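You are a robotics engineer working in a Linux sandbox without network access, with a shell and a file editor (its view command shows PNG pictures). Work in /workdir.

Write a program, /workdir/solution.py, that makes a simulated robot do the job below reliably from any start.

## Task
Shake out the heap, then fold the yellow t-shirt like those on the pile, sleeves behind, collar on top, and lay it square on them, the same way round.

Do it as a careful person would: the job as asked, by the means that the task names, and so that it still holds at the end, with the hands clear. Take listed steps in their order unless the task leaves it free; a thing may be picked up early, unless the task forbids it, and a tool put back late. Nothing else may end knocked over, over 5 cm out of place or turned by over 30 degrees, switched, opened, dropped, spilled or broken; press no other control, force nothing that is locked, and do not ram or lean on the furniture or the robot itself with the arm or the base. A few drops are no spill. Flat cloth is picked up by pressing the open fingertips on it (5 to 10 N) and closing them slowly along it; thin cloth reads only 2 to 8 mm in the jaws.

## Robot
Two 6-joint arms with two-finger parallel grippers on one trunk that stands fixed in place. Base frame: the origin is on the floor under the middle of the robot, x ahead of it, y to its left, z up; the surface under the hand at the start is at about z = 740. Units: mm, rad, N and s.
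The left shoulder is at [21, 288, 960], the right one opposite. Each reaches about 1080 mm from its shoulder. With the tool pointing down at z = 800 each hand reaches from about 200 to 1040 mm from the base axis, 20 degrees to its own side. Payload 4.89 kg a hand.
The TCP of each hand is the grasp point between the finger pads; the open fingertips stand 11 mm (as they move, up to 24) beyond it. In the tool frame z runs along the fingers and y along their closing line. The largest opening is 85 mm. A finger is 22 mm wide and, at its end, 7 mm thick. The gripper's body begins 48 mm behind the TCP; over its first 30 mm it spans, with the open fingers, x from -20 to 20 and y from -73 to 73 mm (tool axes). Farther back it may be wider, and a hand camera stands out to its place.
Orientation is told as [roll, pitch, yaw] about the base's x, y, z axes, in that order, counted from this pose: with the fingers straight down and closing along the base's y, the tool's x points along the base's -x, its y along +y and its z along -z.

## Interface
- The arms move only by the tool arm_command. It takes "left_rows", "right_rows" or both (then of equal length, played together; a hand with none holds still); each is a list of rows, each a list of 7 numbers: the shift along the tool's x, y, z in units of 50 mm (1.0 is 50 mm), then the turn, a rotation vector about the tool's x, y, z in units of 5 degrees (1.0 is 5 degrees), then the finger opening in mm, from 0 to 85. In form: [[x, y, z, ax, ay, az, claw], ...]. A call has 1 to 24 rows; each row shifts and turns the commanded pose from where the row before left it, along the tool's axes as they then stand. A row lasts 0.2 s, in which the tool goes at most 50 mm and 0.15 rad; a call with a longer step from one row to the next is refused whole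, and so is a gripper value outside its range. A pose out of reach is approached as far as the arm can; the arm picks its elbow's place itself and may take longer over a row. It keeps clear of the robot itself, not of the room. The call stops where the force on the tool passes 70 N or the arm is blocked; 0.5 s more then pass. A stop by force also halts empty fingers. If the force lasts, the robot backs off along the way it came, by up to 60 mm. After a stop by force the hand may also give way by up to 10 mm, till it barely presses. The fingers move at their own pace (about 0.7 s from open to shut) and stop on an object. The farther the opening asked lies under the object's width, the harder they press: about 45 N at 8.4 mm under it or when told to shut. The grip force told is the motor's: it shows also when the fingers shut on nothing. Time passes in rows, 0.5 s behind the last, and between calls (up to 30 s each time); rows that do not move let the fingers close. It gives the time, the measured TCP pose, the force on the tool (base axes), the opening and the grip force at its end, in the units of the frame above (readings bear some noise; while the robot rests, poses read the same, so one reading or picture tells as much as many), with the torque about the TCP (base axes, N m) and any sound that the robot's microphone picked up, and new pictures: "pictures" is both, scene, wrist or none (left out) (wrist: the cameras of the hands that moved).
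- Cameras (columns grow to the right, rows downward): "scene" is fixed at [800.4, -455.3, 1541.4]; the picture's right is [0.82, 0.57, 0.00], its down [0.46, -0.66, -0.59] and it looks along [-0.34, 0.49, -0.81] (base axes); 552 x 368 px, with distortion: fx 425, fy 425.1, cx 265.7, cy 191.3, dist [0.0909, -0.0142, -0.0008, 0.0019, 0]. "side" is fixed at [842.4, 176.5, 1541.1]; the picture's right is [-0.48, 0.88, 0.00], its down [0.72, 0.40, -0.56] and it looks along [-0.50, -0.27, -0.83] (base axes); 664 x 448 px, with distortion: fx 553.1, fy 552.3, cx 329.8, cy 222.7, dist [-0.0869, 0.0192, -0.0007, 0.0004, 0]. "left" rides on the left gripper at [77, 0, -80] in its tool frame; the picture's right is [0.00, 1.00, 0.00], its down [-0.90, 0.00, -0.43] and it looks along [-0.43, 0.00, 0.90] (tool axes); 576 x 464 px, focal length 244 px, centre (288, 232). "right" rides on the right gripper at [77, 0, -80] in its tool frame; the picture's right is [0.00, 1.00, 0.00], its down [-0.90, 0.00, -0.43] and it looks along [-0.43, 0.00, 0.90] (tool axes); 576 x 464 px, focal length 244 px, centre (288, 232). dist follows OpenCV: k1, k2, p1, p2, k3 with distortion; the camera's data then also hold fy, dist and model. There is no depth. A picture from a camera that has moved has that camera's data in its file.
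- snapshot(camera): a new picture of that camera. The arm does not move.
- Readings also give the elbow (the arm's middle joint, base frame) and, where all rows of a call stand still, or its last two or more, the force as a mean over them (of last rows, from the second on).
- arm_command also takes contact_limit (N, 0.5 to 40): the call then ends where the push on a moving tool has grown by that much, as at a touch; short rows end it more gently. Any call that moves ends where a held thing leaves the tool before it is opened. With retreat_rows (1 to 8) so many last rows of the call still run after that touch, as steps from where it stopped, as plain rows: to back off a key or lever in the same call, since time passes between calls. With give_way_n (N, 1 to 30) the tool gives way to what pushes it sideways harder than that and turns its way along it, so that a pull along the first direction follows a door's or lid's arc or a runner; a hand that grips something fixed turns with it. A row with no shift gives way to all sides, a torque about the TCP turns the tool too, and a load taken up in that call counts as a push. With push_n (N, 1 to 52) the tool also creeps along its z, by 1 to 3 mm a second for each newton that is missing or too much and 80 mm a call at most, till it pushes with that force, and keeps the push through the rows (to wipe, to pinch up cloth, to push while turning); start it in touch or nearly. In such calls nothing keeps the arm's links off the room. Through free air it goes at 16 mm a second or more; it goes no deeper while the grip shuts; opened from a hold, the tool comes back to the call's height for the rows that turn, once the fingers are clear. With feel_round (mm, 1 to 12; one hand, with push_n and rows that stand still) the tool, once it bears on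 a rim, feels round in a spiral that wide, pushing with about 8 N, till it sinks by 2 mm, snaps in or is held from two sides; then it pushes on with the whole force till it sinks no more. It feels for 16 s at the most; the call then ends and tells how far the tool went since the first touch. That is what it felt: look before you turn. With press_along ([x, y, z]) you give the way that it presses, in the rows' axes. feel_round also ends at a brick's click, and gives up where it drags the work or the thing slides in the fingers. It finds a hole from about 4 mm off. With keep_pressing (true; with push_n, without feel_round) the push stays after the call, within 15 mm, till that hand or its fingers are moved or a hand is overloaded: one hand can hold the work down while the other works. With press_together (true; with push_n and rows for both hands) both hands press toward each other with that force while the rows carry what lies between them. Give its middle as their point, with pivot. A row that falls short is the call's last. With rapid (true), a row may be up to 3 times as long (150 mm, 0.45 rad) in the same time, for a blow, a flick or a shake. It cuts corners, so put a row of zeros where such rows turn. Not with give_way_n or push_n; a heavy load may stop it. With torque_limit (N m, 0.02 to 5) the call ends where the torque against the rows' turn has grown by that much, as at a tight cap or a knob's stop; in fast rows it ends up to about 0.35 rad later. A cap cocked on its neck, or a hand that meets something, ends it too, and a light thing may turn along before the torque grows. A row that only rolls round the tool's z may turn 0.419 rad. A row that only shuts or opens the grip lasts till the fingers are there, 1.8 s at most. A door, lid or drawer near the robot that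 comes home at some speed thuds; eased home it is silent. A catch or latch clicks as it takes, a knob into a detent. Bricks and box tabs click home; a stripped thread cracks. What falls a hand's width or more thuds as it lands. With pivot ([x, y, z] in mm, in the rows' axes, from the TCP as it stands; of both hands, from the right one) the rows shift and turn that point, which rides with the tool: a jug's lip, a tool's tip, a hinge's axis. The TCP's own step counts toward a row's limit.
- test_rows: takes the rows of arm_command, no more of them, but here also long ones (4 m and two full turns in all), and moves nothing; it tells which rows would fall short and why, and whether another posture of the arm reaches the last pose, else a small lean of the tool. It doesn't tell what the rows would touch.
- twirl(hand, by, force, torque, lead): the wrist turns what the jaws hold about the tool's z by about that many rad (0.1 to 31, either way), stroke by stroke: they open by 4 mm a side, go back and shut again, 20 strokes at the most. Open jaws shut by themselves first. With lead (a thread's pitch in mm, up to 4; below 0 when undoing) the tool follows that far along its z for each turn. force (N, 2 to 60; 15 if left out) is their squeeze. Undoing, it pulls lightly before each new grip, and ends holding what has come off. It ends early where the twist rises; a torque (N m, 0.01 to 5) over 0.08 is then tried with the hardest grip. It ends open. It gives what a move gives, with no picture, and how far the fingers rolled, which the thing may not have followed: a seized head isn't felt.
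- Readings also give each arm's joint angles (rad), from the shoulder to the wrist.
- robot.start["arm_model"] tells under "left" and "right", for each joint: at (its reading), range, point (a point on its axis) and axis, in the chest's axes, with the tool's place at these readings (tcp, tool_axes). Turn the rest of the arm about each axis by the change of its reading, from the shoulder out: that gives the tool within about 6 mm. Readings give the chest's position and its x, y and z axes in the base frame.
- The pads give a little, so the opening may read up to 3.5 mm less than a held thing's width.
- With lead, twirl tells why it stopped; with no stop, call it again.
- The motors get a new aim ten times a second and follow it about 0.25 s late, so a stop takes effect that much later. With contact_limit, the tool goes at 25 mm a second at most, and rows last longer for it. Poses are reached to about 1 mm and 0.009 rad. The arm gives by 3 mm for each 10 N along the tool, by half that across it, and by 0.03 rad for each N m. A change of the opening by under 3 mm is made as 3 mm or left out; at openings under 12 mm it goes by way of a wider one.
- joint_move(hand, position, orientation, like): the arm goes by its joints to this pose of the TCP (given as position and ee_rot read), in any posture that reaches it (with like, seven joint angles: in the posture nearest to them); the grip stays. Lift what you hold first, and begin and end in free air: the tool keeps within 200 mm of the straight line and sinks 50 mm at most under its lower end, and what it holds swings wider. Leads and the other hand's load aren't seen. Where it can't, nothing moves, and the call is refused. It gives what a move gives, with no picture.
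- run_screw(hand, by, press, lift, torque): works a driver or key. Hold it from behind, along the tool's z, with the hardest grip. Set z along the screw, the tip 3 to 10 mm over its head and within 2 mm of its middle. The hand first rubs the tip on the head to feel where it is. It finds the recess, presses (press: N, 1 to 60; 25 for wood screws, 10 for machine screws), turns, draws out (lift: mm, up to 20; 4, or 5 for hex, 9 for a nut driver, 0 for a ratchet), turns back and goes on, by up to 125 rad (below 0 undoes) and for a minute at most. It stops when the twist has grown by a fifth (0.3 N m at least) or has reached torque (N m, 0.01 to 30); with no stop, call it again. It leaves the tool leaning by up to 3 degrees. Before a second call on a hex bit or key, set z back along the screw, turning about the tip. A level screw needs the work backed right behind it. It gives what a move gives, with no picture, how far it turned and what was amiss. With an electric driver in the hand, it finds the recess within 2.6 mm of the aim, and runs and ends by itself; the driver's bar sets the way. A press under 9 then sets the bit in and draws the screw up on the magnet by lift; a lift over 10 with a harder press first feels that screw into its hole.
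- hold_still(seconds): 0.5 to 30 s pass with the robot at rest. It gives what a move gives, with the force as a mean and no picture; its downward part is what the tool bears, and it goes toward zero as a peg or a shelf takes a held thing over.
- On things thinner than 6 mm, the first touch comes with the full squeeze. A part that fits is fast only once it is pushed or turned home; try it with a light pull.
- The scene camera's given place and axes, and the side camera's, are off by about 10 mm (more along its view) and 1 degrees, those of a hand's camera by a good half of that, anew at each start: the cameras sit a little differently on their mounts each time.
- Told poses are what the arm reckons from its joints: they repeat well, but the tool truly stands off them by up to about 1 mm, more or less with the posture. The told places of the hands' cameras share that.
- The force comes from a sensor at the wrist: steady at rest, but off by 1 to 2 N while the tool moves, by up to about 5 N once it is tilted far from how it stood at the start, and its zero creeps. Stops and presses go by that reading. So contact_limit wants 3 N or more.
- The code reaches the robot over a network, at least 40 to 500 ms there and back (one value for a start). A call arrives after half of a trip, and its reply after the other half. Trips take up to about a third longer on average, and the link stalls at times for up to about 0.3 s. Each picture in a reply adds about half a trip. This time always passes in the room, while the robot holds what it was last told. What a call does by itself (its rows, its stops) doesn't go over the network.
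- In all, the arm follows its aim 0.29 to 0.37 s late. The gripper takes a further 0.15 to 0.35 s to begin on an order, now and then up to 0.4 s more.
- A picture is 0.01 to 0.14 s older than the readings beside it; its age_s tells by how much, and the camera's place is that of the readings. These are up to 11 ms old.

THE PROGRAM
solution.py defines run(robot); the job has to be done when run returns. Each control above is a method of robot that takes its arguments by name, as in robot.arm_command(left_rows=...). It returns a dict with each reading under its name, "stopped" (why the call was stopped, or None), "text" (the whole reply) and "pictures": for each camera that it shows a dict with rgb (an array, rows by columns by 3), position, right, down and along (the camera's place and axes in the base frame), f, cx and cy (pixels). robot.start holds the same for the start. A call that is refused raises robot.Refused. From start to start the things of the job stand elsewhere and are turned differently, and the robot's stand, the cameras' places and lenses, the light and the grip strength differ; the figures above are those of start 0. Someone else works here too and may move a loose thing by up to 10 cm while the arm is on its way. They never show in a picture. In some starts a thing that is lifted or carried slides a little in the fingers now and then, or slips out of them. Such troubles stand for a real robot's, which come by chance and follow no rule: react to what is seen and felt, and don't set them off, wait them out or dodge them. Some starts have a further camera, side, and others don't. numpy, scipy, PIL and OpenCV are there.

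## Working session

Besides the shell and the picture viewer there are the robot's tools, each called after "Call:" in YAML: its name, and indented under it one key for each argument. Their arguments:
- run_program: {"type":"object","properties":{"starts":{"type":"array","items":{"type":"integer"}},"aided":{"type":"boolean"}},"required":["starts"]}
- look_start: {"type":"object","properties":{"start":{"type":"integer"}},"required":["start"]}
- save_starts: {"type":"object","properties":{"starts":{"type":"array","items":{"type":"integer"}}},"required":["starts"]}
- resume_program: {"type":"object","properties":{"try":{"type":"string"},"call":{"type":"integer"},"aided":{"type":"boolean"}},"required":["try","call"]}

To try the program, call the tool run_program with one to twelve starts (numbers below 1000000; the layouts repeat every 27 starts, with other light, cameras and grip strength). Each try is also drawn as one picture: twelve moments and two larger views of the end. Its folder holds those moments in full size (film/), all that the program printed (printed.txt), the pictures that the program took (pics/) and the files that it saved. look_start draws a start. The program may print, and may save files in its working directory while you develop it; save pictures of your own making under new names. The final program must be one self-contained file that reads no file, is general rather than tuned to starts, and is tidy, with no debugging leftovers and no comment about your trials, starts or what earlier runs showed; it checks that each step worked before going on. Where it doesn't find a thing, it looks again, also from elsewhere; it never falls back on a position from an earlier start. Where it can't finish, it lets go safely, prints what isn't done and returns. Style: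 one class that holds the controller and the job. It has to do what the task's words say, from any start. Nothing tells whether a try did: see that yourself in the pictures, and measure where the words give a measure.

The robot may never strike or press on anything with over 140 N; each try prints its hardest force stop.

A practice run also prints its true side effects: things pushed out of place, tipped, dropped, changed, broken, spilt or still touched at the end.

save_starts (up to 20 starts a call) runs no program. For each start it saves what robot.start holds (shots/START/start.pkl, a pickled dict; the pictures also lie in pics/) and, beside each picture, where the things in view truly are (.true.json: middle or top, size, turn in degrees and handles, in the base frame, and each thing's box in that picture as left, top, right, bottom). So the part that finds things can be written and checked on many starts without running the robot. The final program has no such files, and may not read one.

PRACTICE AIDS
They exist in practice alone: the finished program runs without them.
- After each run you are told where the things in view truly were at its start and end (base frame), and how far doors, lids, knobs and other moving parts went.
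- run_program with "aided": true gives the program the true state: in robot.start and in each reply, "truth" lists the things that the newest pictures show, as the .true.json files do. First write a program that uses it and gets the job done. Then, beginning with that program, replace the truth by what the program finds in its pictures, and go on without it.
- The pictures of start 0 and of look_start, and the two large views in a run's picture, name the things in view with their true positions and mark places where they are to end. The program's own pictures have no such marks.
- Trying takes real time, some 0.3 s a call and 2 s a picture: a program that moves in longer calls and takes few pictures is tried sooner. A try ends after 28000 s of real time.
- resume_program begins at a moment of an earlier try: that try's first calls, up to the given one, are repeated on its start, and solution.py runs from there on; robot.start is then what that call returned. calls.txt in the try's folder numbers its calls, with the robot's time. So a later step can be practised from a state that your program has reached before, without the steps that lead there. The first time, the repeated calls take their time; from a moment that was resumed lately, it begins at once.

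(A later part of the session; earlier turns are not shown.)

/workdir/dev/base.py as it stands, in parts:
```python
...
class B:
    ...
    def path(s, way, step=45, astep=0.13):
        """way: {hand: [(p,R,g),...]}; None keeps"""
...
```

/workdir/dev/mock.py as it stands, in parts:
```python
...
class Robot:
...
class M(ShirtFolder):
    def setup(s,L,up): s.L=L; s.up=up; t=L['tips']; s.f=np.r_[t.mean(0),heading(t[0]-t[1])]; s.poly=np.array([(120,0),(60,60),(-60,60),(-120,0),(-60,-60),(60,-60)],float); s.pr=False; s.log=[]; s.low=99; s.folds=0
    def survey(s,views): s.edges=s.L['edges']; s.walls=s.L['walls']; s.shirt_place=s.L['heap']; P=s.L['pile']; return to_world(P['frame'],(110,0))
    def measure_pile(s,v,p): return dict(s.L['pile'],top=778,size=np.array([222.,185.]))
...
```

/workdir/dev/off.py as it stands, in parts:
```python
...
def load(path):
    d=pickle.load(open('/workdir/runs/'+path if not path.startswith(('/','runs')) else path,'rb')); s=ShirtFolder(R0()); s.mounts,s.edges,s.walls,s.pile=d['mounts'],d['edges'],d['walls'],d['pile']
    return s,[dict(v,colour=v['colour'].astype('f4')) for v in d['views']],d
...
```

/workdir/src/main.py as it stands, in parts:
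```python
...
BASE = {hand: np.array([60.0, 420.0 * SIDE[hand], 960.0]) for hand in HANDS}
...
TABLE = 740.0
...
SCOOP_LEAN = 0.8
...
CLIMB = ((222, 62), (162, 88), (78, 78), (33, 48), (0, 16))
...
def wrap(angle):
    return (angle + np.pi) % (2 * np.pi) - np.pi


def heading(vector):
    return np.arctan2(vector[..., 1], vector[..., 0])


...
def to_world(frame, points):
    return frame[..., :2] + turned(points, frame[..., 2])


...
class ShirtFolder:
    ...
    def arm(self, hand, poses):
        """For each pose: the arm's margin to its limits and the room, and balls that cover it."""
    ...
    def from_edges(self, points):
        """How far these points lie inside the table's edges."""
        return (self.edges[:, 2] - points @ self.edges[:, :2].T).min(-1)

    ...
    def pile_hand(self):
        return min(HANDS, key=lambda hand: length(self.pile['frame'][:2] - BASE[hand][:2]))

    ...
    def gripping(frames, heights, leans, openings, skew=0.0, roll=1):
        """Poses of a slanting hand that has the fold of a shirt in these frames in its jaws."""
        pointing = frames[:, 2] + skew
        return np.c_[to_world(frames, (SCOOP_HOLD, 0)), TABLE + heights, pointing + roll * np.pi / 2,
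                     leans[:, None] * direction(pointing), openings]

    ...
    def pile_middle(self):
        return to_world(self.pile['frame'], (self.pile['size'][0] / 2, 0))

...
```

```bash
cd /workdir; sed -n 860,1240p src/main.py
```

```text
        options = []
        for hand in HANDS:
            away = place - BASE[hand][:2]
            for far in (770, 660, 550):
                spot = BASE[hand][:2] + direction(heading(away)) * np.clip(length(away), 430, far)
                track = np.array([np.r_[spot - 60 * direction(yaw), TABLE + 370, yaw, 0, 0, 85, 0.3]
                                  for yaw in heading(away) + np.array([-1, 1]) * np.pi / 2])
                cost, plan = self.arrange([track], 1, (hand,))
                options.append((cost + length(spot - place) / 50 + length(away) / 1000, plan))
        plan = min(options, key=lambda option: option[0])[1]
        if plan is None:
            raise RuntimeError('there is no room to look from')
        (hand, poses), = plan.items()
        views = []
        for pose in sorted(poses, key=lambda pose: abs(pose[3] - self.pose[hand][3])):
            self.travel({hand: pose})
            self.state = self.robot.hold_still(seconds=0.5)
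            self.read_poses()
            views.append(self.picture(hand))
        return views

    def coloured(self, views, grid, heights, least):
        """Where all views see coloured cloth at all these heights, and the colours at the last."""
        mask = np.ones(grid.shape[:2], bool)
        for height in heights:
            layers = self.from_above(views, grid, height)
            for layer in layers:
                strong = (self.hue_and_strength(layer)[1] > least).astype(np.uint8)
                strong = cv2.morphologyEx(strong, cv2.MORPH_CLOSE, PALE_BAND)
                mask &= (strong > 0) | np.isnan(layer[..., 0])
        colour = np.nanmean(layers, 0)
        return mask & ~np.isnan(colour[..., 0]), colour

    @staticmethod
    def blob(mask, telling):
        """The piece of the mask that has most of the telling cells, with its holes filled."""
        mask = ndimage.binary_opening(ndimage.binary_closing(mask, iterations=2), iterations=1)
        pieces = ndimage.label(mask)[0]
        counts = np.bincount(pieces[telling & mask], minlength=2)
        return ndimage.binary_fill_holes(pieces == counts.argmax()) if counts.max() > 300 else None

    def find_pile(self, place):
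        for _ in range(3):
            pile = self.measure_pile(self.look_at(place), place)
            if pile is None:
                return False
            middle = to_world(pile['frame'], (pile['size'][0] / 2, 0))
            if length(middle - place) < 110:
                self.pile = pile
                return True
            place = middle
        return False

    def measure_pile(self, views, place):
        """The pile's height, size and frame; its collar is at the plain end."""
        grid = grid_around(place, 300, CELL)
        on_table = self.from_edges(grid) > 0

        def footprint(top):
            mask, colour = self.coloured(views, grid, (TABLE + 6, top), 0.13)
            hue, strength = self.hue_and_strength(colour)
            return self.blob(mask & on_table, abs(hue - 210) < 30), colour, hue

        mask = footprint(TABLE + 30)[0]
        if mask is None:
            return None

        def mismatch(height):
            layers = self.from_above(views, grid[mask][None, ::5], height)
            tints = layers / layers.sum(-1, keepdims=True)
            return np.nanmean(abs(tints[0] - tints[1]))

        top = min(np.arange(TABLE + 10, TABLE + 130, 2), key=mismatch)
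        mask, colour, hue = footprint(top - 6)
        if mask is None:
            return None
        middle, sides, angle = cv2.minAreaRect(grid[mask].astype(np.float32))
        angle = np.radians(angle) + (np.pi / 2 if sides[1] > sides[0] else 0)
        plain = grid[mask & (abs(hue - 210) < 25)].mean(0) - middle
        angle += np.pi * (plain @ direction(angle) < 0)
        cells = turned(grid[mask], -angle)
        low, high = np.percentile(cells, 0.3, axis=0) - 4, np.percentile(cells, 99.7, axis=0) + 4
        frame = np.r_[turned((low[0], (low[1] + high[1]) / 2), angle), angle]
        return dict(frame=frame, size=high - low, top=top, views=views)

    def measure_shirt(self, views, place):
        """The shirt's shape on the table, or None."""
        grid = grid_around(place, 440, CELL)
        mask, colour = self.coloured(views, grid, (TABLE + 3,), 0.21)
        hue, _ = self.hue_and_strength(colour)
        yellow = abs(hue - 54) < 12
        mask &= (self.from_edges(grid) > 6) | yellow
        mask = self.blob(mask & (self.from_pile(grid) > 18), yellow)
        if mask is None:
            return None
        depth = ndimage.distance_transform_edt(mask) - ndimage.distance_transform_edt(~mask)
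        return dict(cells=grid[mask], printed=(abs(hue - 54) > 22)[mask], origin=grid[0, 0],
                    depth=ndimage.gaussian_filter(depth, 1) * CELL, colour=colour)

    def find_shirt(self):
        """Look where the shirt should be and, failing that, all round there."""
        places = [self.shirt_place] + [self.shirt_place + 330 * direction(angle)
                                       for angle in np.arange(6) * np.pi / 3]
        for place in places:
            for _ in range(3 * int(self.from_edges(place) > -50)):
                shape = self.measure_shirt(self.look_at(place), place)
                if shape is None:
                    break
                self.shirt_place = (shape['cells'].min(0) + shape['cells'].max(0)) / 2
                if length(self.shirt_place - place) < 90:
                    return shape
                place = self.shirt_place
        raise RuntimeError('the shirt is not to be seen')

    @staticmethod
    def depth(shape, points):
        """How far these points lie inside the shape."""
        cells = (points - shape['origin']) / CELL
        return ndimage.map_coordinates(shape['depth'], cells.T[::-1], order=1, mode='nearest')

    def fit(self, shape, edges, frame):
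        """Move the frame until these edges lie on the outline: (frame, each point's miss)."""
        points, unit = dotted(edges, 10), np.array([1, 1, 1 / 150])
        result = least_squares(
            lambda x: self.depth(shape, to_world(frame + x * unit, points)), np.full(3, 0.5),
            loss='soft_l1', f_scale=3, diff_step=None, max_nfev=40)
        return frame + result.x * unit, abs(result.fun)

    @staticmethod
    def corners(shape):
        hull = cv2.convexHull(shape['cells'].astype(np.float32))
        return cv2.approxPolyDP(hull, 9, True)[:, 0].astype(float)

    @staticmethod
    def print_share(shape, frame, along, half_width):
        a, u = to_frame(frame, shape['cells']).T
        inside = (a > along[0]) & (a < along[1]) & (abs(u) < half_width)
        return shape['printed'][inside].mean() if inside.any() else 1.0

    def find_hem(self, shape):
        """The frame of a plain, straight edge as wide as the shirt with square corners, or None."""
        best = (6.5, None)
        for a, b in itertools.permutations(self.corners(shape), 2):
            frame = np.r_[(a + b) / 2, heading(b - a) + np.pi / 2]
            if abs(length(b - a) - 2 * HALF_WIDTH) > 50:
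                continue
            if to_frame(frame, shape['cells'])[:, 0].min() < -30:
                continue
            frame, misses = self.fit(shape, HEM_EDGES, frame)
            if misses.mean() < best[0] and self.print_share(shape, frame, (5, 50), 140) < 0.05:
                best = (misses.mean(), frame)
        return best[1]

    @staticmethod
    def farthest(cells, way, among):
        """The middle of the cells, among these, that lie farthest that way."""
        cells = cells[among]
        if not len(cells):
            raise RuntimeError('the shirt is not shaped as expected')
        reach = cells @ (np.array(way) / length(np.array(way)))
        return cells[reach > reach.max() - 3].mean(0)

    def cuffs(self, shape, frame):
        cells = to_frame(frame, shape['cells'])
        return np.array([self.farthest(cells, (0.3, side), cells[:, 0] > 0.55 * cells[:, 0].max())
                         for side in (1, -1)])

    # ------------------------------------------------------------------ the job

    def shake_and_lay(self, lay, stretch):
        """Lift the shirt, draw it taut, shake it and lay it out."""
        plan, hands = lay['plan'], tuple(lay['plan'])
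        if not self.pinch(plan):
            return False
        self.glide({hand: plan[hand][2:5 if stretch else 7] for hand in hands})
        if stretch and all(self.holds(hand) for hand in hands):
            plan = self.draw_taut(lay)
        if stretch:
            self.glide({hand: plan[hand][5:7] for hand in hands})
        self.glide({hand: plan[hand][[7, 7, 6, 6] * SHAKES] for hand in hands}, 140, 0.42,
                   rapid=True)
        self.state = self.robot.hold_still(seconds=SETTLE)
        self.shirt_place = to_world(lay['frame'], (190, 0))
        return self.set_down({hand: plan[hand][8:] for hand in hands}, 40)

    def draw_taut(self, lay):
        """Move the hands apart until the cloth pulls, and give the plan for that width."""
        hands, tracks = tuple(lay['plan']), np.array(list(lay['plan'].values()))
        middles = tracks[..., :2].mean(0)

        def spread(width):
            wide = tracks.copy()
            away = tracks[..., :2] - middles
            wide[:, 4:, :2] = (middles + away / length(away)[..., None] * width / 2)[:, 4:]
            wide = np.dstack([wide, lay['tracks'][..., 7]])
            wide[..., 4:6] = lay['tracks'][..., 4:6]
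            return self.arrange(wide, 1, hands)[1]

        start = length(tracks[0, 4, :2] - tracks[1, 4, :2])
        for width in CUFF_SPAN - np.array([0, 25, 50]):
            plan = spread(width) if width > start else None
            if plan:
                self.glide({hand: plan[hand][4:5] for hand in hands}, 6, 0.02, contact_limit=3)
                break
        width = length(self.pose['left'][:2] - self.pose['right'][:2])
        for slack in (8, 30, 60):
            plan = spread(width - slack)
            if plan:
                return plan
        raise RuntimeError('there is no room to lay the shirt out')

    def hang_by_hem(self, shape, frame):
        cells = to_frame(frame, shape['cells'])
        grips = []
        for side in (1, -1):
            across = self.farthest(cells, (0, side), cells[:, 0] < 20)[1] - side * 14
            edge = self.farthest(cells, (-1, 0), abs(cells[:, 1] - across) < 10)[0]
            grips.append(np.r_[to_world(frame, (edge + HEM_INSET, across)), frame[2], 0, JAW])
        face_up = self.print_share(shape, frame, (110, 160), 70) > 0.4
        lay = self.plan_lay(np.array(grips), [face_up], True, True)
        if lay is None or lay['cost'] > 30:
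            lay = self.plan_lay(np.array(grips), [False, True], True, False) or lay
        return lay is not None and self.shake_and_lay(lay, False) is not None

    def hang_by_corners(self, shape, pairs):
        """Shake the shirt out by the first of these pairs of corners that both hands reach."""
        middle = shape['cells'].mean(0)
        for points in list(pairs[:6]) + [[point] for point in self.corners(shape)]:
            inward = heading(middle - np.array(points))
            grips = np.c_[points + CORNER_INSET * direction(inward), inward,
                          np.tile((0, JAW), (len(points), 1))]
            lay = self.plan_lay(grips, [False, True][:len(points)], False, False)
            if lay:
                return self.shake_and_lay(lay, len(points) == 2)
        raise RuntimeError('the shirt is out of reach')

    def corner_pairs(self, shape, fresh):
        """Pairs of corners: the farthest apart for a fresh heap, later on neighbouring ones."""
        pairs = [np.array(pair) for pair in itertools.combinations(self.corners(shape), 2)]
        spans = np.array([length(a - b) for a, b in pairs])
        middle = shape['cells'].mean(0)
        merit = np.array([length(pair - middle).sum() for pair in pairs]) + spans
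        if not fresh:
            merit += self.random.uniform(0, 120, len(pairs)) - 3 * np.maximum(0, spans - 360)
        return [pairs[k] for k in np.argsort(-merit) if spans[k] > 130]

    def body_lies_flat(self, shape, frame):
        frame, misses = self.fit(shape, BODY_EDGES, frame)
        cells = to_frame(frame, shape['cells'])
        top = self.farthest(cells, (1, 0), abs(cells[:, 1]) < 90)
        return (misses.mean() < 5 and top[0] > LENGTH - 22 and shape['printed'].mean() < 0.02)

    def shake_out(self):
        """Shake the shirt out until it lies flat on its front: (shape, frame)."""
        shaken = hem_rounds = 0
        for _ in range(MAX_LAYS):
            shape = self.find_shirt()
            frame = self.find_hem(shape)
            if frame is not None and shaken and self.body_lies_flat(shape, frame):
                frame = self.fit(shape, BODY_EDGES, frame)[0]
                cuffs = self.cuffs(shape, frame)
                if self.folding_cost(frame) < np.inf and abs(cuffs[:, 1]).min() > HALF_WIDTH + 18:
                    return shape, frame
            if frame is not None and hem_rounds < 3 and self.hang_by_hem(shape, frame):
                hem_rounds += 1
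            else:
                pairs = self.corner_pairs(shape, not shaken)
                if frame is not None:
                    pairs.insert(0, to_world(frame, self.cuffs(shape, frame)))
                self.hang_by_corners(shape, pairs)
                hem_rounds = 0
            shaken += 1
        raise RuntimeError('the shirt would not lie flat')

    def fold(self, frame, tracks):
        plan = self.arrange(self.placed(frame, tracks))[1]
        if plan is None:
            raise RuntimeError('a fold is out of reach')
        if not self.pinch(plan):
            return False
        self.set_down({hand: track[2:] for hand, track in plan.items()})
        return True

    def follow(self, frame, folded):
        """Find the shirt near this frame, with these sides folded in: (shape, frame)."""
        self.shirt_place = to_world(frame, (LENGTH / 2, 0))
        shape = self.find_shirt()
        free = [side for side in (1, -1) if side not in folded]
        if free:
            edges = [[(0, -60 * side), (0, side * HALF_WIDTH), (200, side * (HALF_WIDTH + 3))]
                     for side in free]
        else:
            half = self.pile['size'][1] / 2
            edges = [[(380, half), (0, half), (0, -half), (380, -half)]]
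        return shape, self.fit(shape, edges, frame)[0]

    def bring_in_reach(self, shape, frame, folded):
        for _ in range(2):
            move = self.plan_slide(frame, sum(folded))
            if move is None:
                break
            self.slide(move[1])
            shape, frame = self.follow(move[0], folded)
        return shape, frame

    def fold_sides(self, shape, frame):
        folded = []
        for side in sorted((1, -1), key=lambda side: self.side_cost(frame, side)):
            for _ in range(3):
                cells = to_frame(frame, shape['cells'])
                edge = self.farthest(cells, (0, side), abs(cells[:, 0] - 18) < 10)[1]
                cuff = self.cuffs(shape, frame)[int(side < 0)] - (4, side * CUFF_INSET)
                if self.fold(frame, self.side_fold(side, (18, edge), cuff)):
                    folded.append(side)
                shape, frame = self.follow(frame, folded)
                if side in folded:
                    break
            else:
                raise RuntimeError('the side could not be pinched')
            shape, frame = self.bring_in_reach(shape, frame, folded)
        return shape, frame

    def fold_top(self, shape, frame):
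        """Fold the collar end over, which leaves the front on top. Gives the fold's frame."""
        for _ in range(3):
            cells = to_frame(frame, shape['cells'])
            shoulders, hems = [
                [self.farthest(cells, (way, 0), abs(cells[:, 1] - side * SHOULDER_HOLD) < 6)[0]
                 for side in (1, -1)] for way in (1, -1)]
            if self.fold(frame, self.top_fold(shoulders, hems)):
                return self.find_packet(self.packet_frame(frame))
            shape, frame = self.follow(frame, [1, -1])
        raise RuntimeError('the shoulders could not be pinched')

    def find_packet(self, frame):
        self.shirt_place = to_world(frame, (self.pile['size'][0] / 2, 0))
        shape, half = self.find_shirt(), self.pile['size'][1] / 2
        return self.fit(shape, [[(170, half), (0, half), (0, -half), (170, -half)]], frame)[0]

    def pile_middle(self):
        return to_world(self.pile['frame'], (self.pile['size'][0] / 2, 0))

    def stack(self, frame):
        if not self.find_pile(self.pile_middle()):
            raise RuntimeError('the pile is not to be seen')
        hand, poses = self.pile_hand(), self.plan_stacking(frame)[1]
        if poses is None:
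            raise RuntimeError('the pile is out of reach')
        self.travel({hand: poses[0]})
        self.glide({hand: poses[1:2]})
        self.glide({hand: poses[2:3]}, 10)
        self.glide({hand: poses[3:4]})
        if not self.holds(hand):
            raise RuntimeError('the folded shirt could not be gripped')
        self.glide({hand: poses[4:-3 - len(CLIMB)]}, 35)
        self.glide({hand: poses[-3 - len(CLIMB):-3]}, 35)
        self.glide({hand: poses[-3:-2]})
        self.glide({hand: poses[-2:]}, 30)
        self.look_at(self.pile_middle())

    def run(self):
        try:
            self.look_around()
            self.stack(self.fold_top(*self.fold_sides(*self.shake_out())))
            self.travel({})
        except (RuntimeError, self.robot.Refused) as trouble:
            print('Not done:', trouble)
            self.let_go()


def run(robot):
    with warnings.catch_warnings():
        warnings.simplefilter('ignore', RuntimeWarning)
        ShirtFolder(robot).run()
```

```bash
cd /workdir; cat dev/mock.py dev/wrap.py dev/v10.py dev/off.py dev/last.sh dev/mont.py; cat dev/exp.py
```

```text
import sys,glob,pickle,time,warnings,traceback; sys.path[:0]=['/workdir/dev','/workdir/src']
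warnings.simplefilter('ignore')
from main import *
np.set_printoptions(precision=1,suppress=True,linewidth=200)
class Robot:
    class Refused(Exception): pass
    def __init__(s,n):
        s.start=pickle.load(open(f'/workdir/shots/{n}/start.pkl','rb')); s.t=0; s.n=0
        s.p={h:np.array(s.start[h+'_position']) for h in HANDS}; s.R={h:Rotation.from_euler('xyz',s.start[h+'_ee_rot']).as_matrix()@POINTING_DOWN for h in HANDS}; s.g={h:85 for h in HANDS}
    def reply(s,stopped=None):
        r=dict(stopped=stopped,text='',time_s=s.t,pictures=s.start['pictures'])
        for h in HANDS:
            r[h+'_position']=s.p[h].tolist(); r[h+'_ee_rot']=Rotation.from_matrix(s.R[h]@POINTING_DOWN).as_euler('xyz').tolist(); r[h+'_finger_gap']=max(s.g[h],3); r[h+'_wrist_force']=[0,0,0]
        return r
    def arm_command(s,**k):
        s.n+=1; m=3 if k.get('rapid') else 1; hs=[h for h in HANDS if h+'_rows' in k]; n=len(k[hs[0]+'_rows']); assert 1<=n<=24 and all(len(k[h+'_rows'])==n for h in hs)
        for i in range(n):
            for h in hs:
                r=np.array(k[h+'_rows'][i]); v=np.radians(r[3:6]*5)
                if length(r[:3])>m or length(v)>0.15*m or not 0<=r[6]<=85: raise s.Refused(f'row {r}')
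                s.p[h]=s.p[h]+s.R[h]@r[:3]*50; s.R[h]=s.R[h]@Rotation.from_rotvec(v).as_matrix(); s.g[h]=r[6]
            s.t+=.2
            if 'contact_limit' in k and length(s.p['left']-s.p['right'])>400: return s.reply('changed by as much as was asked')
        s.t+=.7; return s.reply()
    def snapshot(s,camera): return s.reply()
    def hold_still(s,seconds): s.t+=seconds; return s.reply()
def sym(P): P=np.array(P,float); return np.r_[P,P[::-1]*(1,-1)]
FLAT=sym([(0,154),(250,158),(255,180),(330,208),(385,145),(425,52),(436,48)])
class M(ShirtFolder):
    def setup(s,L,up): s.L=L; s.up=up; t=L['tips']; s.f=np.r_[t.mean(0),heading(t[0]-t[1])]; s.poly=np.array([(120,0),(60,60),(-60,60),(-120,0),(-60,-60),(60,-60)],float); s.pr=False; s.log=[]; s.low=99; s.folds=0
    def survey(s,views): s.edges=s.L['edges']; s.walls=s.L['walls']; s.shirt_place=s.L['heap']; P=s.L['pile']; return to_world(P['frame'],(110,0))
    def measure_pile(s,v,p): return dict(s.L['pile'],top=778,size=np.array([222.,185.]))
    def picture(s,h): return None
    def command(s,paths,**k):
        s.low=min(s.low,s.margin(paths)); return super().command(paths,**k)
    def measure_shirt(s,v,place):
        grid=grid_around(place,440,CELL); m=np.zeros(grid.shape[:2],'u1'); cv2.fillPoly(m,[((to_world(s.f,s.poly)-grid[0,0])/CELL).round().astype('i4')],1); m=m>0
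        d=ndimage.distance_transform_edt(m)-ndimage.distance_transform_edt(~m)
        return dict(cells=grid[m],printed=(length(to_frame(s.f,grid[m])-(235,0))<150)&s.pr,origin=grid[0,0],depth=ndimage.gaussian_filter(d,1)*CELL)
    def plan_lay(s,*a):
        t=time.process_time(); r=super().plan_lay(*a); s.log.append(f"{len(a[0])}{'H' if a[2] else 'c'}{'F' if a[3] else ''} {time.process_time()-t:.0f}s "+(f"{r['cost']:.0f} ({r['frame'][0]:.0f},{r['frame'][1]:.0f},{np.degrees(r['frame'][2]):.0f})" if r else 'NONE')); s.flip=a[1]; s.grips=a[0]; return r
    def shake_and_lay(s,lay,stretch):
        r=super().shake_and_lay(lay,stretch); tr=list(lay['plan'].values())
        if len(tr)==1: s.f=lay['frame']; s.poly=np.array([(0,0),(100,60),(250,50),(330,0),(250,-50),(100,-60)],float); return r
        first_left=to_frame(lay['frame'],tr[0][-3,:2])[1]>0
        if stretch:
            isA=length(s.grips[0,:2]-s.L['tips'][0])<length(s.grips[0,:2]-s.L['tips'][1])
            s.f=np.r_[to_world(lay['frame'],(265,0)),lay['frame'][2]+np.pi]; s.poly=sym([(0,154),(220,158),(250,200),(285,215)]); s.pr=bool(first_left==isA)==s.up
        else: s.f=lay['frame']; s.poly=FLAT; s.pr=s.pr==bool(first_left)
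        s.f=s.f+s.random.normal(size=3)*(8,8,0.04)
        return r
    def plan_slide(s,*a):
        t=time.process_time(); r=super().plan_slide(*a); s.goal=r and r[0]
        if r: s.log.append(f"slide{a[1]} {time.process_time()-t:.0f}s ({r[0][0]:.0f},{r[0][1]:.0f},{np.degrees(r[0][2]):.0f})")
        return r
    def slide(s,plan): super().slide(plan); s.f=s.goal
    def plan_stacking(s,*a):
        t=time.process_time(); r=super().plan_stacking(*a); s.log.append(f"stack {time.process_time()-t:.0f}s {r[0]:.0f}"+('' if r[1] is None else f" lean {length(r[1][:,4:6]).min():.1f} skew {wrap(heading(r[1][-1,4:6])-s.pile['frame'][2]):.1f}")); return r
    def fold(s,frame,tracks):
        s.log.append(f'f{s.arrange(s.placed(frame,tracks))[0]:.0f}'); r=super().fold(frame,tracks); s.folds+=1
        if s.folds<3: s.poly=np.c_[s.poly[:,0],np.minimum(s.poly[:,1],92) if tracks[0][0,1]>0 else np.maximum(s.poly[:,1],-92)]
        if s.folds==3: s.poly=np.array([(-22,50),(0,92),(201,92),(201,-92),(0,-92),(-22,-50)],float)
        return r
if __name__=='__main__':
    LS=pickle.load(open('/workdir/dev/layouts.pkl','rb'))
    for n in [int(a) for a in sys.argv[1:]] or LS:
        for up in (True,False):
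            r=Robot(n); s=M(r); s.setup(LS[n],up); t=time.time()
            try: s.run()
            except Exception: traceback.print_exc()
            print(n,up,f'sim {r.t:.0f} low {s.low:.0f}',' | '.join(s.log),flush=True)


# ---- development wrapper
import os, re, time, pickle, traceback
np.set_printoptions(precision=1, suppress=True, linewidth=200)
class Logged:
    def __init__(s, robot):
        s.r = robot; s.start = robot.start; s.Refused = robot.Refused; s.f = open('log.txt', 'w'); s.n = 0; s.t0 = time.time(); s.last = None
    def say(s, *a): print(*a, file=s.f, flush=True)
    def __getattr__(s, name):
        def call(**k):
            t = time.time(); r = getattr(s.r, name)(**k); s.n += 1
            hs = [h for h in HANDS if h + '_rows' in k]
            if hs:
                s.say(f"#{s.n} t={r['time_s']:.0f} real={time.time()-t:.0f} n={len(k[hs[0]+'_rows'])}", *[f"{h[0]} {np.array(r[h+'_position']).round().astype(int).tolist()} g={r[h+'_finger_gap']} F={length(np.array(r[h+'_wrist_force'])):.0f}" for h in hs], *[x for x in k if 'rows' not in x], (r['stopped'] or '')[:110], *[l[:200] for l in r['text'].split('\n') if 'out of reach' in l])
            for t in r.get('truth', []) or []:
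                if 'yellow' in t['name']: s.last = t
            return r
        return call
    def truth(s):
        t = s.last
        if t: s.say('   T', np.array(t['own_corners'] + [t['neck']]).astype(int).tolist(), 'box', np.array(t['corners'])[:, :2].astype(int).tolist(), t['top_z'], t['lies_open'])
def startno(): return int(re.search(r'start(\d+)', os.getcwd()).group(1))
def traced(name):
    def f(s, *a, **k):
        s.robot.say(f'> {name} (after call {s.robot.n})'); r = getattr(ShirtFolder, name)(s, *a, **k)
        if name == 'plan_lay': s.robot.say('<', a[1:], r and (r['frame'] * (1, 1, 57.3), round(r['cost'], 1)))
        elif name in ('find_hem', 'body_lies_flat', 'sleeves_lie_flat', 'pinch', 'set_down'): s.robot.say('<', name, r)
        return r
    return f
class Dev(ShirtFolder):
    k = 0
    def keep(s, im, tag):
        s.k += 1; im = np.nan_to_num(im).clip(0, 255).astype('u1')[::-1, :, ::-1].copy(); cv2.putText(im, f'{startno()} c{s.robot.n} {tag}', (4, 16), 0, 0.55, (0, 0, 255), 2); cv2.imwrite(f'v{s.k:02d}.jpg', im)
    def look_at(s, place):
        views = super().look_at(place); s.robot.truth()
        z = TABLE + 4 if s.pile is None or s.from_pile(place) > 0 else s.pile['top'] + 10
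        g = grid_around(place, 300, 1.25); L = s.from_above(views, g, z)
        w = np.array([1 / (length(g - s.mounted(v, s.mounts[v['hand']])[0][:2]) + 30) ** 6 for v in views])[..., None] * ~np.isnan(L)
        s.keep(np.nansum(L * w, 0) / w.sum(0), '')
        pickle.dump(dict(place=place, views=[dict(v, colour=v['colour'].astype('f2'), grey=None, clear=None) for v in views], mounts=s.mounts, edges=s.edges, walls=s.walls, pile=s.pile and {k: x for k, x in s.pile.items() if k != 'views'}, truth=s.robot.last), open(f'v{s.k:02d}.pkl', 'wb'))
        return views
    def find_pile(s, place):
        r = super().find_pile(place); s.robot.say('pile', r and (s.pile_middle(), np.degrees(s.pile['frame'][2]).round(1), s.pile['size'], s.pile['top']), 'edges', s.edges[:, 2]); return r
    def fit(s, shape, edges, frame):
        f, m = super().fit(shape, edges, frame); s.robot.say('   fit', len(edges[0]), f * (1, 1, 57.3), m.mean().round(1), m.max().round(1)); return f, m
for _n in ('plan_lay', 'find_hem', 'body_lies_flat', 'sleeves_lie_flat', 'pinch', 'set_down', 'shake_and_lay', 'spread_sleeves', 'fold', 'fold_sides', 'fold_hem', 'stack', 'let_go'):
    if hasattr(ShirtFolder, _n): setattr(Dev, _n, traced(_n))
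def variant(cls): return cls
def run(robot):
    warnings.simplefilter('ignore'); r = Logged(robot)
    try: variant(Dev)(r).run()
    except Exception: r.say(traceback.format_exc()); print(traceback.format_exc()[-600:])
    r.say('END real', round(time.time() - r.t0))
STARTS = [324, 330, 332, 346, 348, 350, 337, 325, 327, 328, 335, 336]
def variant(cls):
    global HEM_INSET, SWEEP, PACKET_JAW, PACKET_INSET, LAND_LEAN
    i = STARTS.index(startno())
    HEM_INSET = [0, -5][i % 2]; SWEEP = [(45, 6, 0), (40, 8, 0.4), (45, 4, 0)][i % 3]
    PACKET_JAW, PACKET_INSET = [(50, 12), (60, 22), (70, 38), (44, 24)][i % 4]
    one_side = {8: 'A', 9: 'B', 10: 'C', 11: 'D'}.get(i); one_hem = i in (1, 3, 6, 7)
    class V(cls):
        def nominal_folds(s):
            return ShirtFolder.nominal_folds(s)
        def hem_fold(s, grips, L):
            if one_hem and getattr(s, 'now', 0): grips = [(np.mean([g[0] for g in grips]), 0)]
            return ShirtFolder.hem_fold(s, grips, L)
        def fold_hem(s, *a):
            s.now = 1; return super().fold_hem(*a)
        def fold_sides(s, shape, frame):
            s.count = 0; return super().fold_sides(shape, frame)
        def fold(s, frame, tracks):
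            s.count += 1
            if one_side and s.count == 2:
                hem, cuff = [t[1, :2] for t in tracks]; side = np.sign(hem[1])
                pts = dict(A=[(215, hem[1] + 3 * side)], B=[(262, side * 180)], C=[(110, hem[1]), cuff], D=[hem, cuff])[one_side]
                for j, p in enumerate(pts):
                    t = s.side_fold(side, p, p)[int(abs(p[1]) > 170)]
                    if one_side == 'D' and j == 0: t[2:, 0] += 15
                    r = super().fold(frame, [t])
                    if j + 1 < len(pts): s.find_shirt()
                return r
            return super().fold(frame, tracks)
    return V
import sys, pickle, warnings, glob, importlib.util
import numpy as np, cv2
warnings.simplefilter('ignore'); np.set_printoptions(precision=1, suppress=True, linewidth=200)
sys.path.insert(0,'/workdir/src'); sys.path.insert(0,'/workdir/dev')
import main as M
from main import *
class R0:
    Refused=ValueError
    start={h+k:v for h in HANDS for k,v in (('_ee_rot',[0,0,0]),('_position',[430,560*SIDE[h],1084]),('_finger_gap',85))}
def load(path):
    d=pickle.load(open('/workdir/runs/'+path if not path.startswith(('/','runs')) else path,'rb')); s=ShirtFolder(R0()); s.mounts,s.edges,s.walls,s.pile=d['mounts'],d['edges'],d['walls'],d['pile']
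    return s,[dict(v,colour=v['colour'].astype('f4')) for v in d['views']],d
def bgr(c): return np.nan_to_num(c).clip(0,255).astype('u1')[::-1,:,::-1].copy()
#!/bin/bash
# montage of the last n runs, one row each
cd /workdir; rm -f tmp/v.jpg; python3 - "$@" <<'P'
import sys,glob,cv2,numpy as np; sys.path.insert(0,'dev'); from mont import mont
n=int(sys.argv[1]); cols=int(sys.argv[2]); w=int(sys.argv[3]); rows=[]
for d in sorted(glob.glob('runs/0*'))[-n:]:
    f=sorted(glob.glob(d+'/s[0-9]*.jpg'))+sorted(glob.glob(d+'/v[0-9]*.jpg')); print(d,[l[:330] for l in open(d+'/log.txt') if l.startswith(('TRUTH','END','Runtime','variant'))])
    if f: mont(f,'tmp/r.jpg',cols,w); rows.append(cv2.imread('tmp/r.jpg'))
W=max(r.shape[1] for r in rows); cv2.imwrite('tmp/v.jpg',np.vstack([np.pad(r,((0,4),(0,W-r.shape[1]),(0,0))) for r in rows]))
P
import sys, cv2, numpy as np, os
def mont(files, out, cols=3, w=560):
    ims=[]
    for f in files:
        im=cv2.imread(f) if isinstance(f,str) else f
        top=isinstance(f,str) and f.endswith('.jpg')
        h=w if im.shape[0]==im.shape[1] else int(w*im.shape[0]/im.shape[1]); 
        if ims: h=ims[0].shape[0]
        s=min(w/im.shape[1],h/im.shape[0])
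        im=cv2.resize(im,None,fx=s,fy=s,interpolation=cv2.INTER_AREA if s<1 else cv2.INTER_CUBIC)
        c=np.zeros((h,w,3),'u1'); c[:im.shape[0],:im.shape[1]]=im[:h,:w]
        if isinstance(f,str): cv2.putText(c,os.path.basename(f)[:-4],(4,h-6),0,0.45,(0,0,255),1)
        ims.append(c)
    cols=min(cols,len(ims))
    while len(ims)%cols: ims.append(ims[0]*0)
    cv2.imwrite(out,np.vstack([np.hstack(ims[i:i+cols]) for i in range(0,len(ims),cols)]),[cv2.IMWRITE_JPEG_QUALITY,90])
if __name__=='__main__':
    mont(sys.argv[3:],os.environ.get('O','/workdir/tmp/v.jpg'),int(sys.argv[1]),int(sys.argv[2]))

# ---- experiments from a resumed moment
def ticket():
    import fcntl
    with open('/workdir/tmp/ticket', 'a+') as f:
        fcntl.flock(f, fcntl.LOCK_EX); f.seek(0); n = len(f.read()); f.write('x'); return n
class Exp(Dev):
    m = 0
    def restore(s, path, opening=85):
        d = pickle.load(open('/workdir/runs/' + path, 'rb')); s.mounts, s.edges, s.walls, s.pile = d['mounts'], d['edges'], d['walls'], d['pile']
        s.shirt_place = d['place']; views = [dict(v, colour=v['colour'].astype('f4')) for v in d['views']]
        s.state = s.robot.hold_still(seconds=0.5)
        for h in HANDS:
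            s.read_poses(); out = heading(s.pose[h][:2] - BASE[h][:2]); s.pose[h][3] = out + wrap(s.pose[h][3] - out); s.pose[h][6] = opening
        return s.measure_shirt(views, d['place'])
    def margin(s, paths): return ShirtFolder.margin(s, paths) + getattr(s, 'slack', 0)
    def transfer(s, grip, goal, size, deep, spin_sign=0, th=0.8, w=46, top=42, land=0.7, run=30, flip=True, hand='right', yaw0=None, shots=True, flap=0):
        z = (w / 2 + 7) * np.sin(th) - 13 * (w / 85) ** 2 * np.cos(th) + 0.5
        first = s.placed(grip, [s.track((0, 0), (1, 0), [(-8, CRUISE, -th, w, 0), (-8, z, -th, w, 0), (deep, z, -th, w, 0)])])[0]
        first[:, 3] = yaw0 if yaw0 is not None else wrap(grip[2] + np.pi / 2)
        s.travel({hand: first[0]}); s.glide({hand: first[1:2]}); s.glide({hand: first[2:3]}, 10)
        s.glide({hand: [np.r_[first[2, :2], TABLE + 13, first[2, 3:6], 0]]})
        held = deep - 5
        st = [(-size - run, top + size - held + 35, 0, 0, 1), (-size - run, top + size - held - 15, 0, 0, 1), (-size / 2 - 30, top + (size - held) * 0.5, land / 2, 0, 1), (-held - 40, top + 40, land, 0, 1), (-held, top + 16, land, 0, 1),
              (-held, top + 24, land, 40, 1), (5, top + 26, land, 40, 1), (15, top + 120, land / 2, 40, 1)]
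        on = s.placed(goal, [s.track((0, 0), (-1, 0), st)])[0]; spin = wrap(goal[2] + np.pi * flip - grip[2])
        if spin_sign and np.sign(spin) != spin_sign: spin += spin_sign * 2 * np.pi
        on[:, 3] = first[0, 3] + spin
        a = np.r_[to_world(grip, (deep + 10, 0)), TABLE + 100, first[0, 3], 0.4 * direction(grip[2]), 0]; b = np.r_[to_world(grip, (deep + 20, 0)), on[0, 2], first[0, 3], 0, 0, 0]
        s.glide({hand: [a[:7], b[:7]]}, 35)
        if shots: s.snap()
        s.glide({hand: [on[0, :7]]}, 45)
        if shots: s.snap()
        if flap:
            s.glide({hand: on[1:4, :7]}, 30); p = s.pose[hand].copy(); q = p.copy(); q[2] += flap; q[:2] += 12 * direction(goal[2])
            s.glide({hand: [q, p] * 4}, 140, 0.42, rapid=True); s.glide({hand: on[4:5, :7]}, 30)
        else: s.glide({hand: on[1:5, :7]}, 30)
        if shots: s.snap()
        s.glide({hand: on[5:6, :7]}); s.glide({hand: on[6:, :7]}, 25)
    def drag(s, grip, to, deep=40, th=0.8, w=46, hand='right'):
        z = (w / 2 + 7) * np.sin(th) - 13 * (w / 85) ** 2 * np.cos(th) + 0.5
        t = s.placed(grip, [s.track((0, 0), (1, 0), [(-8, CRUISE, -th, w, 0), (-8, z, -th, w, 0), (deep, z, -th, w, 0), (deep, 13, -th, 0, 0), (deep - to, 14, -th, 0, 0), (deep - to, 20, -th, 40, 0), (-to - 10, 22, -th, 40, 0), (-to - 10, CRUISE, -th / 2, 40, 0)])])[0]
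        t[:, 3] = wrap(grip[2] + np.pi / 2); s.travel({hand: t[0]}); s.glide({hand: t[1:2]}); s.glide({hand: t[2:3]}, 10); s.glide({hand: t[3:4]}); s.glide({hand: t[4:5]}); s.glide({hand: t[5:6]}); s.glide({hand: t[6:]})
    def spread(s, at, yaw, z, wide, hand='right', first=True):
        p = np.r_[at, z + 60, yaw, 0, 0, 8]
        s.travel({hand: p}) if first else s.glide({hand: [p]})
        p[2] = z; s.glide({hand: [p]}); p[6] = wide; s.glide({hand: [p]}); p[2] = z + 60; s.glide({hand: [p]})
    def scoop(s, grip, deep, th=0.8, w=46, hand='right', yaw0=None):
        z = (w / 2 + 7) * np.sin(th) - 13 * (w / 85) ** 2 * np.cos(th) + 0.5
        t = s.placed(grip, [s.track((0, 0), (1, 0), [(-8, CRUISE, -th, w, 0), (-8, z, -th, w, 0), (deep, z, -th, w, 0), (deep, 13, -th, 0, 0)])])[0]
        t[:, 3] = yaw0 if yaw0 is not None else wrap(grip[2] + np.pi / 2); s.travel({hand: t[0]}); s.glide({hand: t[1:2]}); s.glide({hand: t[2:3]}, 10); s.glide({hand: t[3:4]})
        s.off = t[0, 3] - grip[2]
    def P(s, f, z, th, w=0, hand='right'):
        p = np.r_[f[:2], TABLE + z, f[2] + s.off, th * direction(f[2]), w]; out = direction(heading(f[:2] - BASE[hand][:2]))
        if length(f[:2] - BASE[hand][:2]) < 600: return p
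        for k in np.arange(0, 1, 0.05):
            q = p.copy(); q[4:6] = p[4:6] * (1 - k) + k * out
            if s.arm(hand, q[None])[0][0] > -3: break
        else: return p
        if k: s.robot.say('leaned', k)
        return q
    def final(s, place=None):
        place = s.pile_middle() if place is None else place
        views = s.look_at(place); s.robot.say('TRUTH', s.robot.last)
        for v in views:
            c = s.pixels(v, place[None], 790)[0]; s.m += 1; k = 2.0
            cv2.imwrite(f's{s.m:02d}.jpg', cv2.warpAffine(np.nan_to_num(v['colour']).clip(0, 255).astype('u1')[..., ::-1], np.array([[k, 0, 200 - k * c[0]], [0, k, 200 - k * c[1]]]), (400, 400), flags=cv2.INTER_CUBIC))
    def snap(s, cam='scene', at=None, r=190):
        p = s.robot.snapshot(camera=cam)['pictures'][cam]; s.m += 1
        at = np.array(at if at is not None else s.pose['right'][:3] - (0, 0, 60)); v = at - p['position']; z = v @ p['along']
        c = np.array([v @ p['right'] / z * p['f'] + p['cx'], v @ p['down'] / z * p['f'] + p['cy']]); k = 200 / (r * p['f'] / z)
        cv2.imwrite(f's{s.m:02d}.jpg', cv2.warpAffine(p['rgb'][..., ::-1], np.array([[k, 0, 200 - k * c[0]], [0, k, 200 - k * c[1]]]), (400, 400), flags=cv2.INTER_CUBIC))
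    def eye(s, hand, at, yaw, dist=380, up=70):
        lean = 0.85; d = direction(yaw)
        s.glide({hand: s.swing(hand, s.pose[hand], np.r_[at[:2] - dist * d, at[2] + up, yaw, lean * d, 85])[1::2]}, 90, 0.35, rapid=True)
```

```bash
cd /workdir; cat > tmp/d1.py <<'E'
import sys; sys.path[:0]=['/workdir/dev']
from mock import *
LS=pickle.load(open('/workdir/dev/layouts.pkl','rb'))
for n in sorted(LS):
    L=LS[n]; r=Robot(n); s=M(r); s.setup(L,True); s.survey(0); s.pile=s.measure_pile(0,0)
    hand,pile,top=s.pile_hand(),s.pile['frame'],s.pile['top']-TABLE
    along, above = np.array(((222+38+38,-24),)+CLIMB + ((0, 20), (-50, 20), (-55, 120)), float).T
    along[0]=260
    climb = np.c_[to_world(pile, np.c_[along, 0 * along]), np.full(len(along), pile[2])]
    out=[]
    for skew in (0,0.4,-0.4,0.75,-0.75):
        best=None
        for roll in (1,-1):
            leans=SCOOP_LEAN+np.array([0,0.15,-0.15,0.3,-0.3,-0.45,-0.6])
            poses=np.array([s.gripping(climb,top+above,np.full(len(climb),l),np.zeros(len(climb)),skew,roll) for l in leans])
            outward = heading(poses[0, 0, :2] - BASE[hand][:2])
            poses[..., 3] += outward + wrap(poses[0, 0, 3] - outward) - poses[0, 0, 3]
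            m=s.arm(hand,poses.reshape(-1,7))[0].reshape(len(leans),-1)
            if best is None or m.max(0).min()>best.max(0).min(): best=m
        out.append(best)
    print(n,hand,s.pile_middle().round(),np.degrees(pile[2]).round(),'behind room',s.from_edges(to_world(pile,np.array([(222+38+222,92),(222+38+222,-92)]))).round(), [int(o.max(0).min()) for o in out], out[0][0].round(), out[0].max(0).round())
E
OMP_NUM_THREADS=1 python3 tmp/d1.py
```

```text
0 right [ 398. -513.] 345.0 behind room [253. 300.] [-173, -165, -164, -136, -146] [ -41.  -11.  -79. -183. -278. -278. -278. -278. -278.] [  43.  102.   86.   -5.  -57. -102.  -99. -165. -174.]
1 right [ 482. -576.] 355.0 behind room [218. 233.] [-39, -23, -46, -4, -42] [ -41.   86.   34.  -57. -112. -152. -152. -178. -177.] [ 43.  86.  81.  70.  47.   4.   5. -40. -31.]
2 left [974. 320.] 90.0 behind room [236. 236.] [-68, -88, -25, -102, 38] [ -41.  -23.  -31.  -53.  -66.  -77.  -77.  -98. -111.] [ -5. -13. -21. -29. -32. -36. -36. -49. -69.]
3 right [ 559. -547.] 345.0 behind room [241. 288.] [12, 18, 17, 31, 29] [ -41.  113.  105.   13.  -38.  -70.  -72. -134. -126.] [ 43. 113. 110. 105. 102.  62.  63.  13.  29.]
4 right [ 965. -431.] 34.0 behind room [220. 255.] [-29, -55, -16, -109, -19] [-41.  22.  67.  58.  53.  49.  49.  42.  41.] [-29.  34.  82.  74.  59.  59.  64.  55.  54.]
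5 right [ 857. -426.] 61.0 behind room [299. 247.] [41, 25, 42, 3, 97] [-41. 131. 154. 163. 103. 115. 123. 123. 194.] [ 42. 131. 157. 170. 160. 153. 161. 162. 200.]
6 right [ 932. -480.] 42.0 behind room [232. 241.] [-9, -35, 5, -91, 5] [-41.  51.  44.  32.  25.  19.  19.  10.   9.] [-10.  66.  59.  44.  35.  27.  27.  19.  19.]
7 right [ 470. -422.] 8.0 behind room [258. 232.] [-86, -75, -88, -58, -81] [ -41.   54.  -11. -111. -178. -202. -202. -266. -265.] [ 43.  95.  90.  61.   5. -42. -40. -86. -87.]
8 right [ 811. -360.] 78.0 behind room [337. 247.] [42, 42, 42, 68, 118] [-41. 131. 176. 163. 103. 115. 123. 123. 161.] [ 43. 155. 176. 179. 170. 153. 161. 162. 163.]
9 left [949. 302.] 98.0 behind room [273. 245.] [-74, -92, -52, -104, 15] [ -41.   -3.  -28.  -64.  -83.  -98.  -98. -126. -141.] [-17.  -3. -10. -15. -25. -33. -33. -54. -74.]
10 right [ 917. -404.] 43.0 behind room [239. 246.] [2, -18, 5, -70, 5] [-41.  59.  52.  41.  35.  29.  29.  20.  19.] [ 3. 65. 68. 55. 47. 40. 40. 27. 26.]
11 right [ 868. -432.] 49.0 behind room [254. 241.] [25, 7, 25, -24, 58] [-41. 121. 157. 163. 103. 115. 123. 123. 252.] [ 26. 121. 157. 187. 170. 153. 161. 162. 270.]
12 right [ 414. -598.] 10.0 behind room [270. 237.] [-54, -47, -60, -36, -70] [ -41.   34.   -9.  -58.  -85. -101. -101. -122. -124.] [ 43.  53.  42.  23.   9. -18. -17. -51. -54.]
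13 right [341. -93.] 5.0 behind room [274. 259.] [-46, -46, -40, -41, -30] [ -41.   90.   43.  -32.  -69.  -95.  -95. -129. -132.] [ 43. 170. 141.  65.  25.  -3.  -3. -42. -46.]
14 right [ 890. -435.] 28.0 behind room [222. 275.] [5, -6, 5, -34, 5] [-41.  80.  75.  67.  61.  57.  57.  49.  48.] [ 6. 85. 89. 81. 67. 62. 62. 62. 61.]
15 right [ 951. -499.] 24.0 behind room [230. 295.] [-21, -42, -16, -90, -19] [-41.  32.  76.  69.  64.  60.  60.  54.  53.] [-21.  44.  90.  84.  70.  66.  66.  60.  67.]
16 right [ 956. -450.] 45.0 behind room [254. 254.] [-16, -50, -10, -114, -6] [-41.  31.  42.  31.  24.  19.  19.  10.   9.] [-17.  43.  57.  43.  34.  26.  26.  18.  18.]
17 right [ 938. -374.] 52.0 behind room [278. 258.] [-12, -41, 5, -96, 5] [-41.  45.  38.  26.  18.  13.  13.   3.   2.] [-12.  61.  52.  36.  26.  20.  20.  14.  13.]
18 left [900. 320.] 90.0 behind room [242. 241.] [0, -19, 39, -33, 93] [-41.  58.  42.  17.   3.  -8.  -8. -31. -46.] [43. 61. 52. 43. 40. 36. 36. 21.  1.]
19 right [ 961. -511.] 64.0 behind room [287. 226.] [-16, -66, 5, -89, 8] [-41.  -2. -11. -23. -15. -10. -10.  -2.  -1.] [-17.  -0.  -6.  -9.   1.   0.   0.  -2.  -1.]
20 right [ 956. -492.] 42.0 behind room [219. 230.] [-16, -52, -12, -115, -9] [-41.  29.  44.  32.  26.  20.  20.  11.  10.] [-17.  41.  59.  45.  36.  29.  29.  19.  19.]
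21 left [941. 301.] 106.0 behind room [298. 245.] [-89, -106, -68, -115, -19] [ -41.   -5.  -39.  -85. -109. -127. -128. -161. -176.] [ -1.   8.   4. -14. -30. -42. -42. -69. -90.]
22 right [ 881. -419.] 23.0 behind room [224. 291.] [5, 2, 5, -20, 5] [-41.  88.  84.  77.  73.  69.  69.  62.  62.] [ 6. 93. 97. 91. 77. 74. 74. 67. 75.]
23 right [ 892. -450.] 30.0 behind room [234. 283.] [5, -8, 5, -39, 5] [-41.  75.  70.  61.  55.  51.  51.  43.  42.] [ 6. 81. 85. 76. 61. 57. 65. 55. 54.]
24 right [ 534. -554.] 356.0 behind room [228. 239.] [-2, 10, -5, 28, 0] [ -41.   94.   80.  -11.  -64. -100. -101. -167. -137.] [43. 98. 88. 80. 74. 44. 45. -3. 11.]
25 right [ 910. -476.] 43.0 behind room [244. 251.] [5, -16, 5, -69, 6] [-41.  49.  42.  30.  22.  16.  16.   7.   6.] [ 6. 65. 56. 41. 31. 24. 24. 17. 17.]
26 right [ 587. -581.] 15.0 behind room [260. 214.] [42, 42, 42, 109, 72] [-41. 131. 149.  78.  40.  16.  16. -15. -20.] [ 43. 201. 210. 204. 159. 123. 125.  88. 108.]
```

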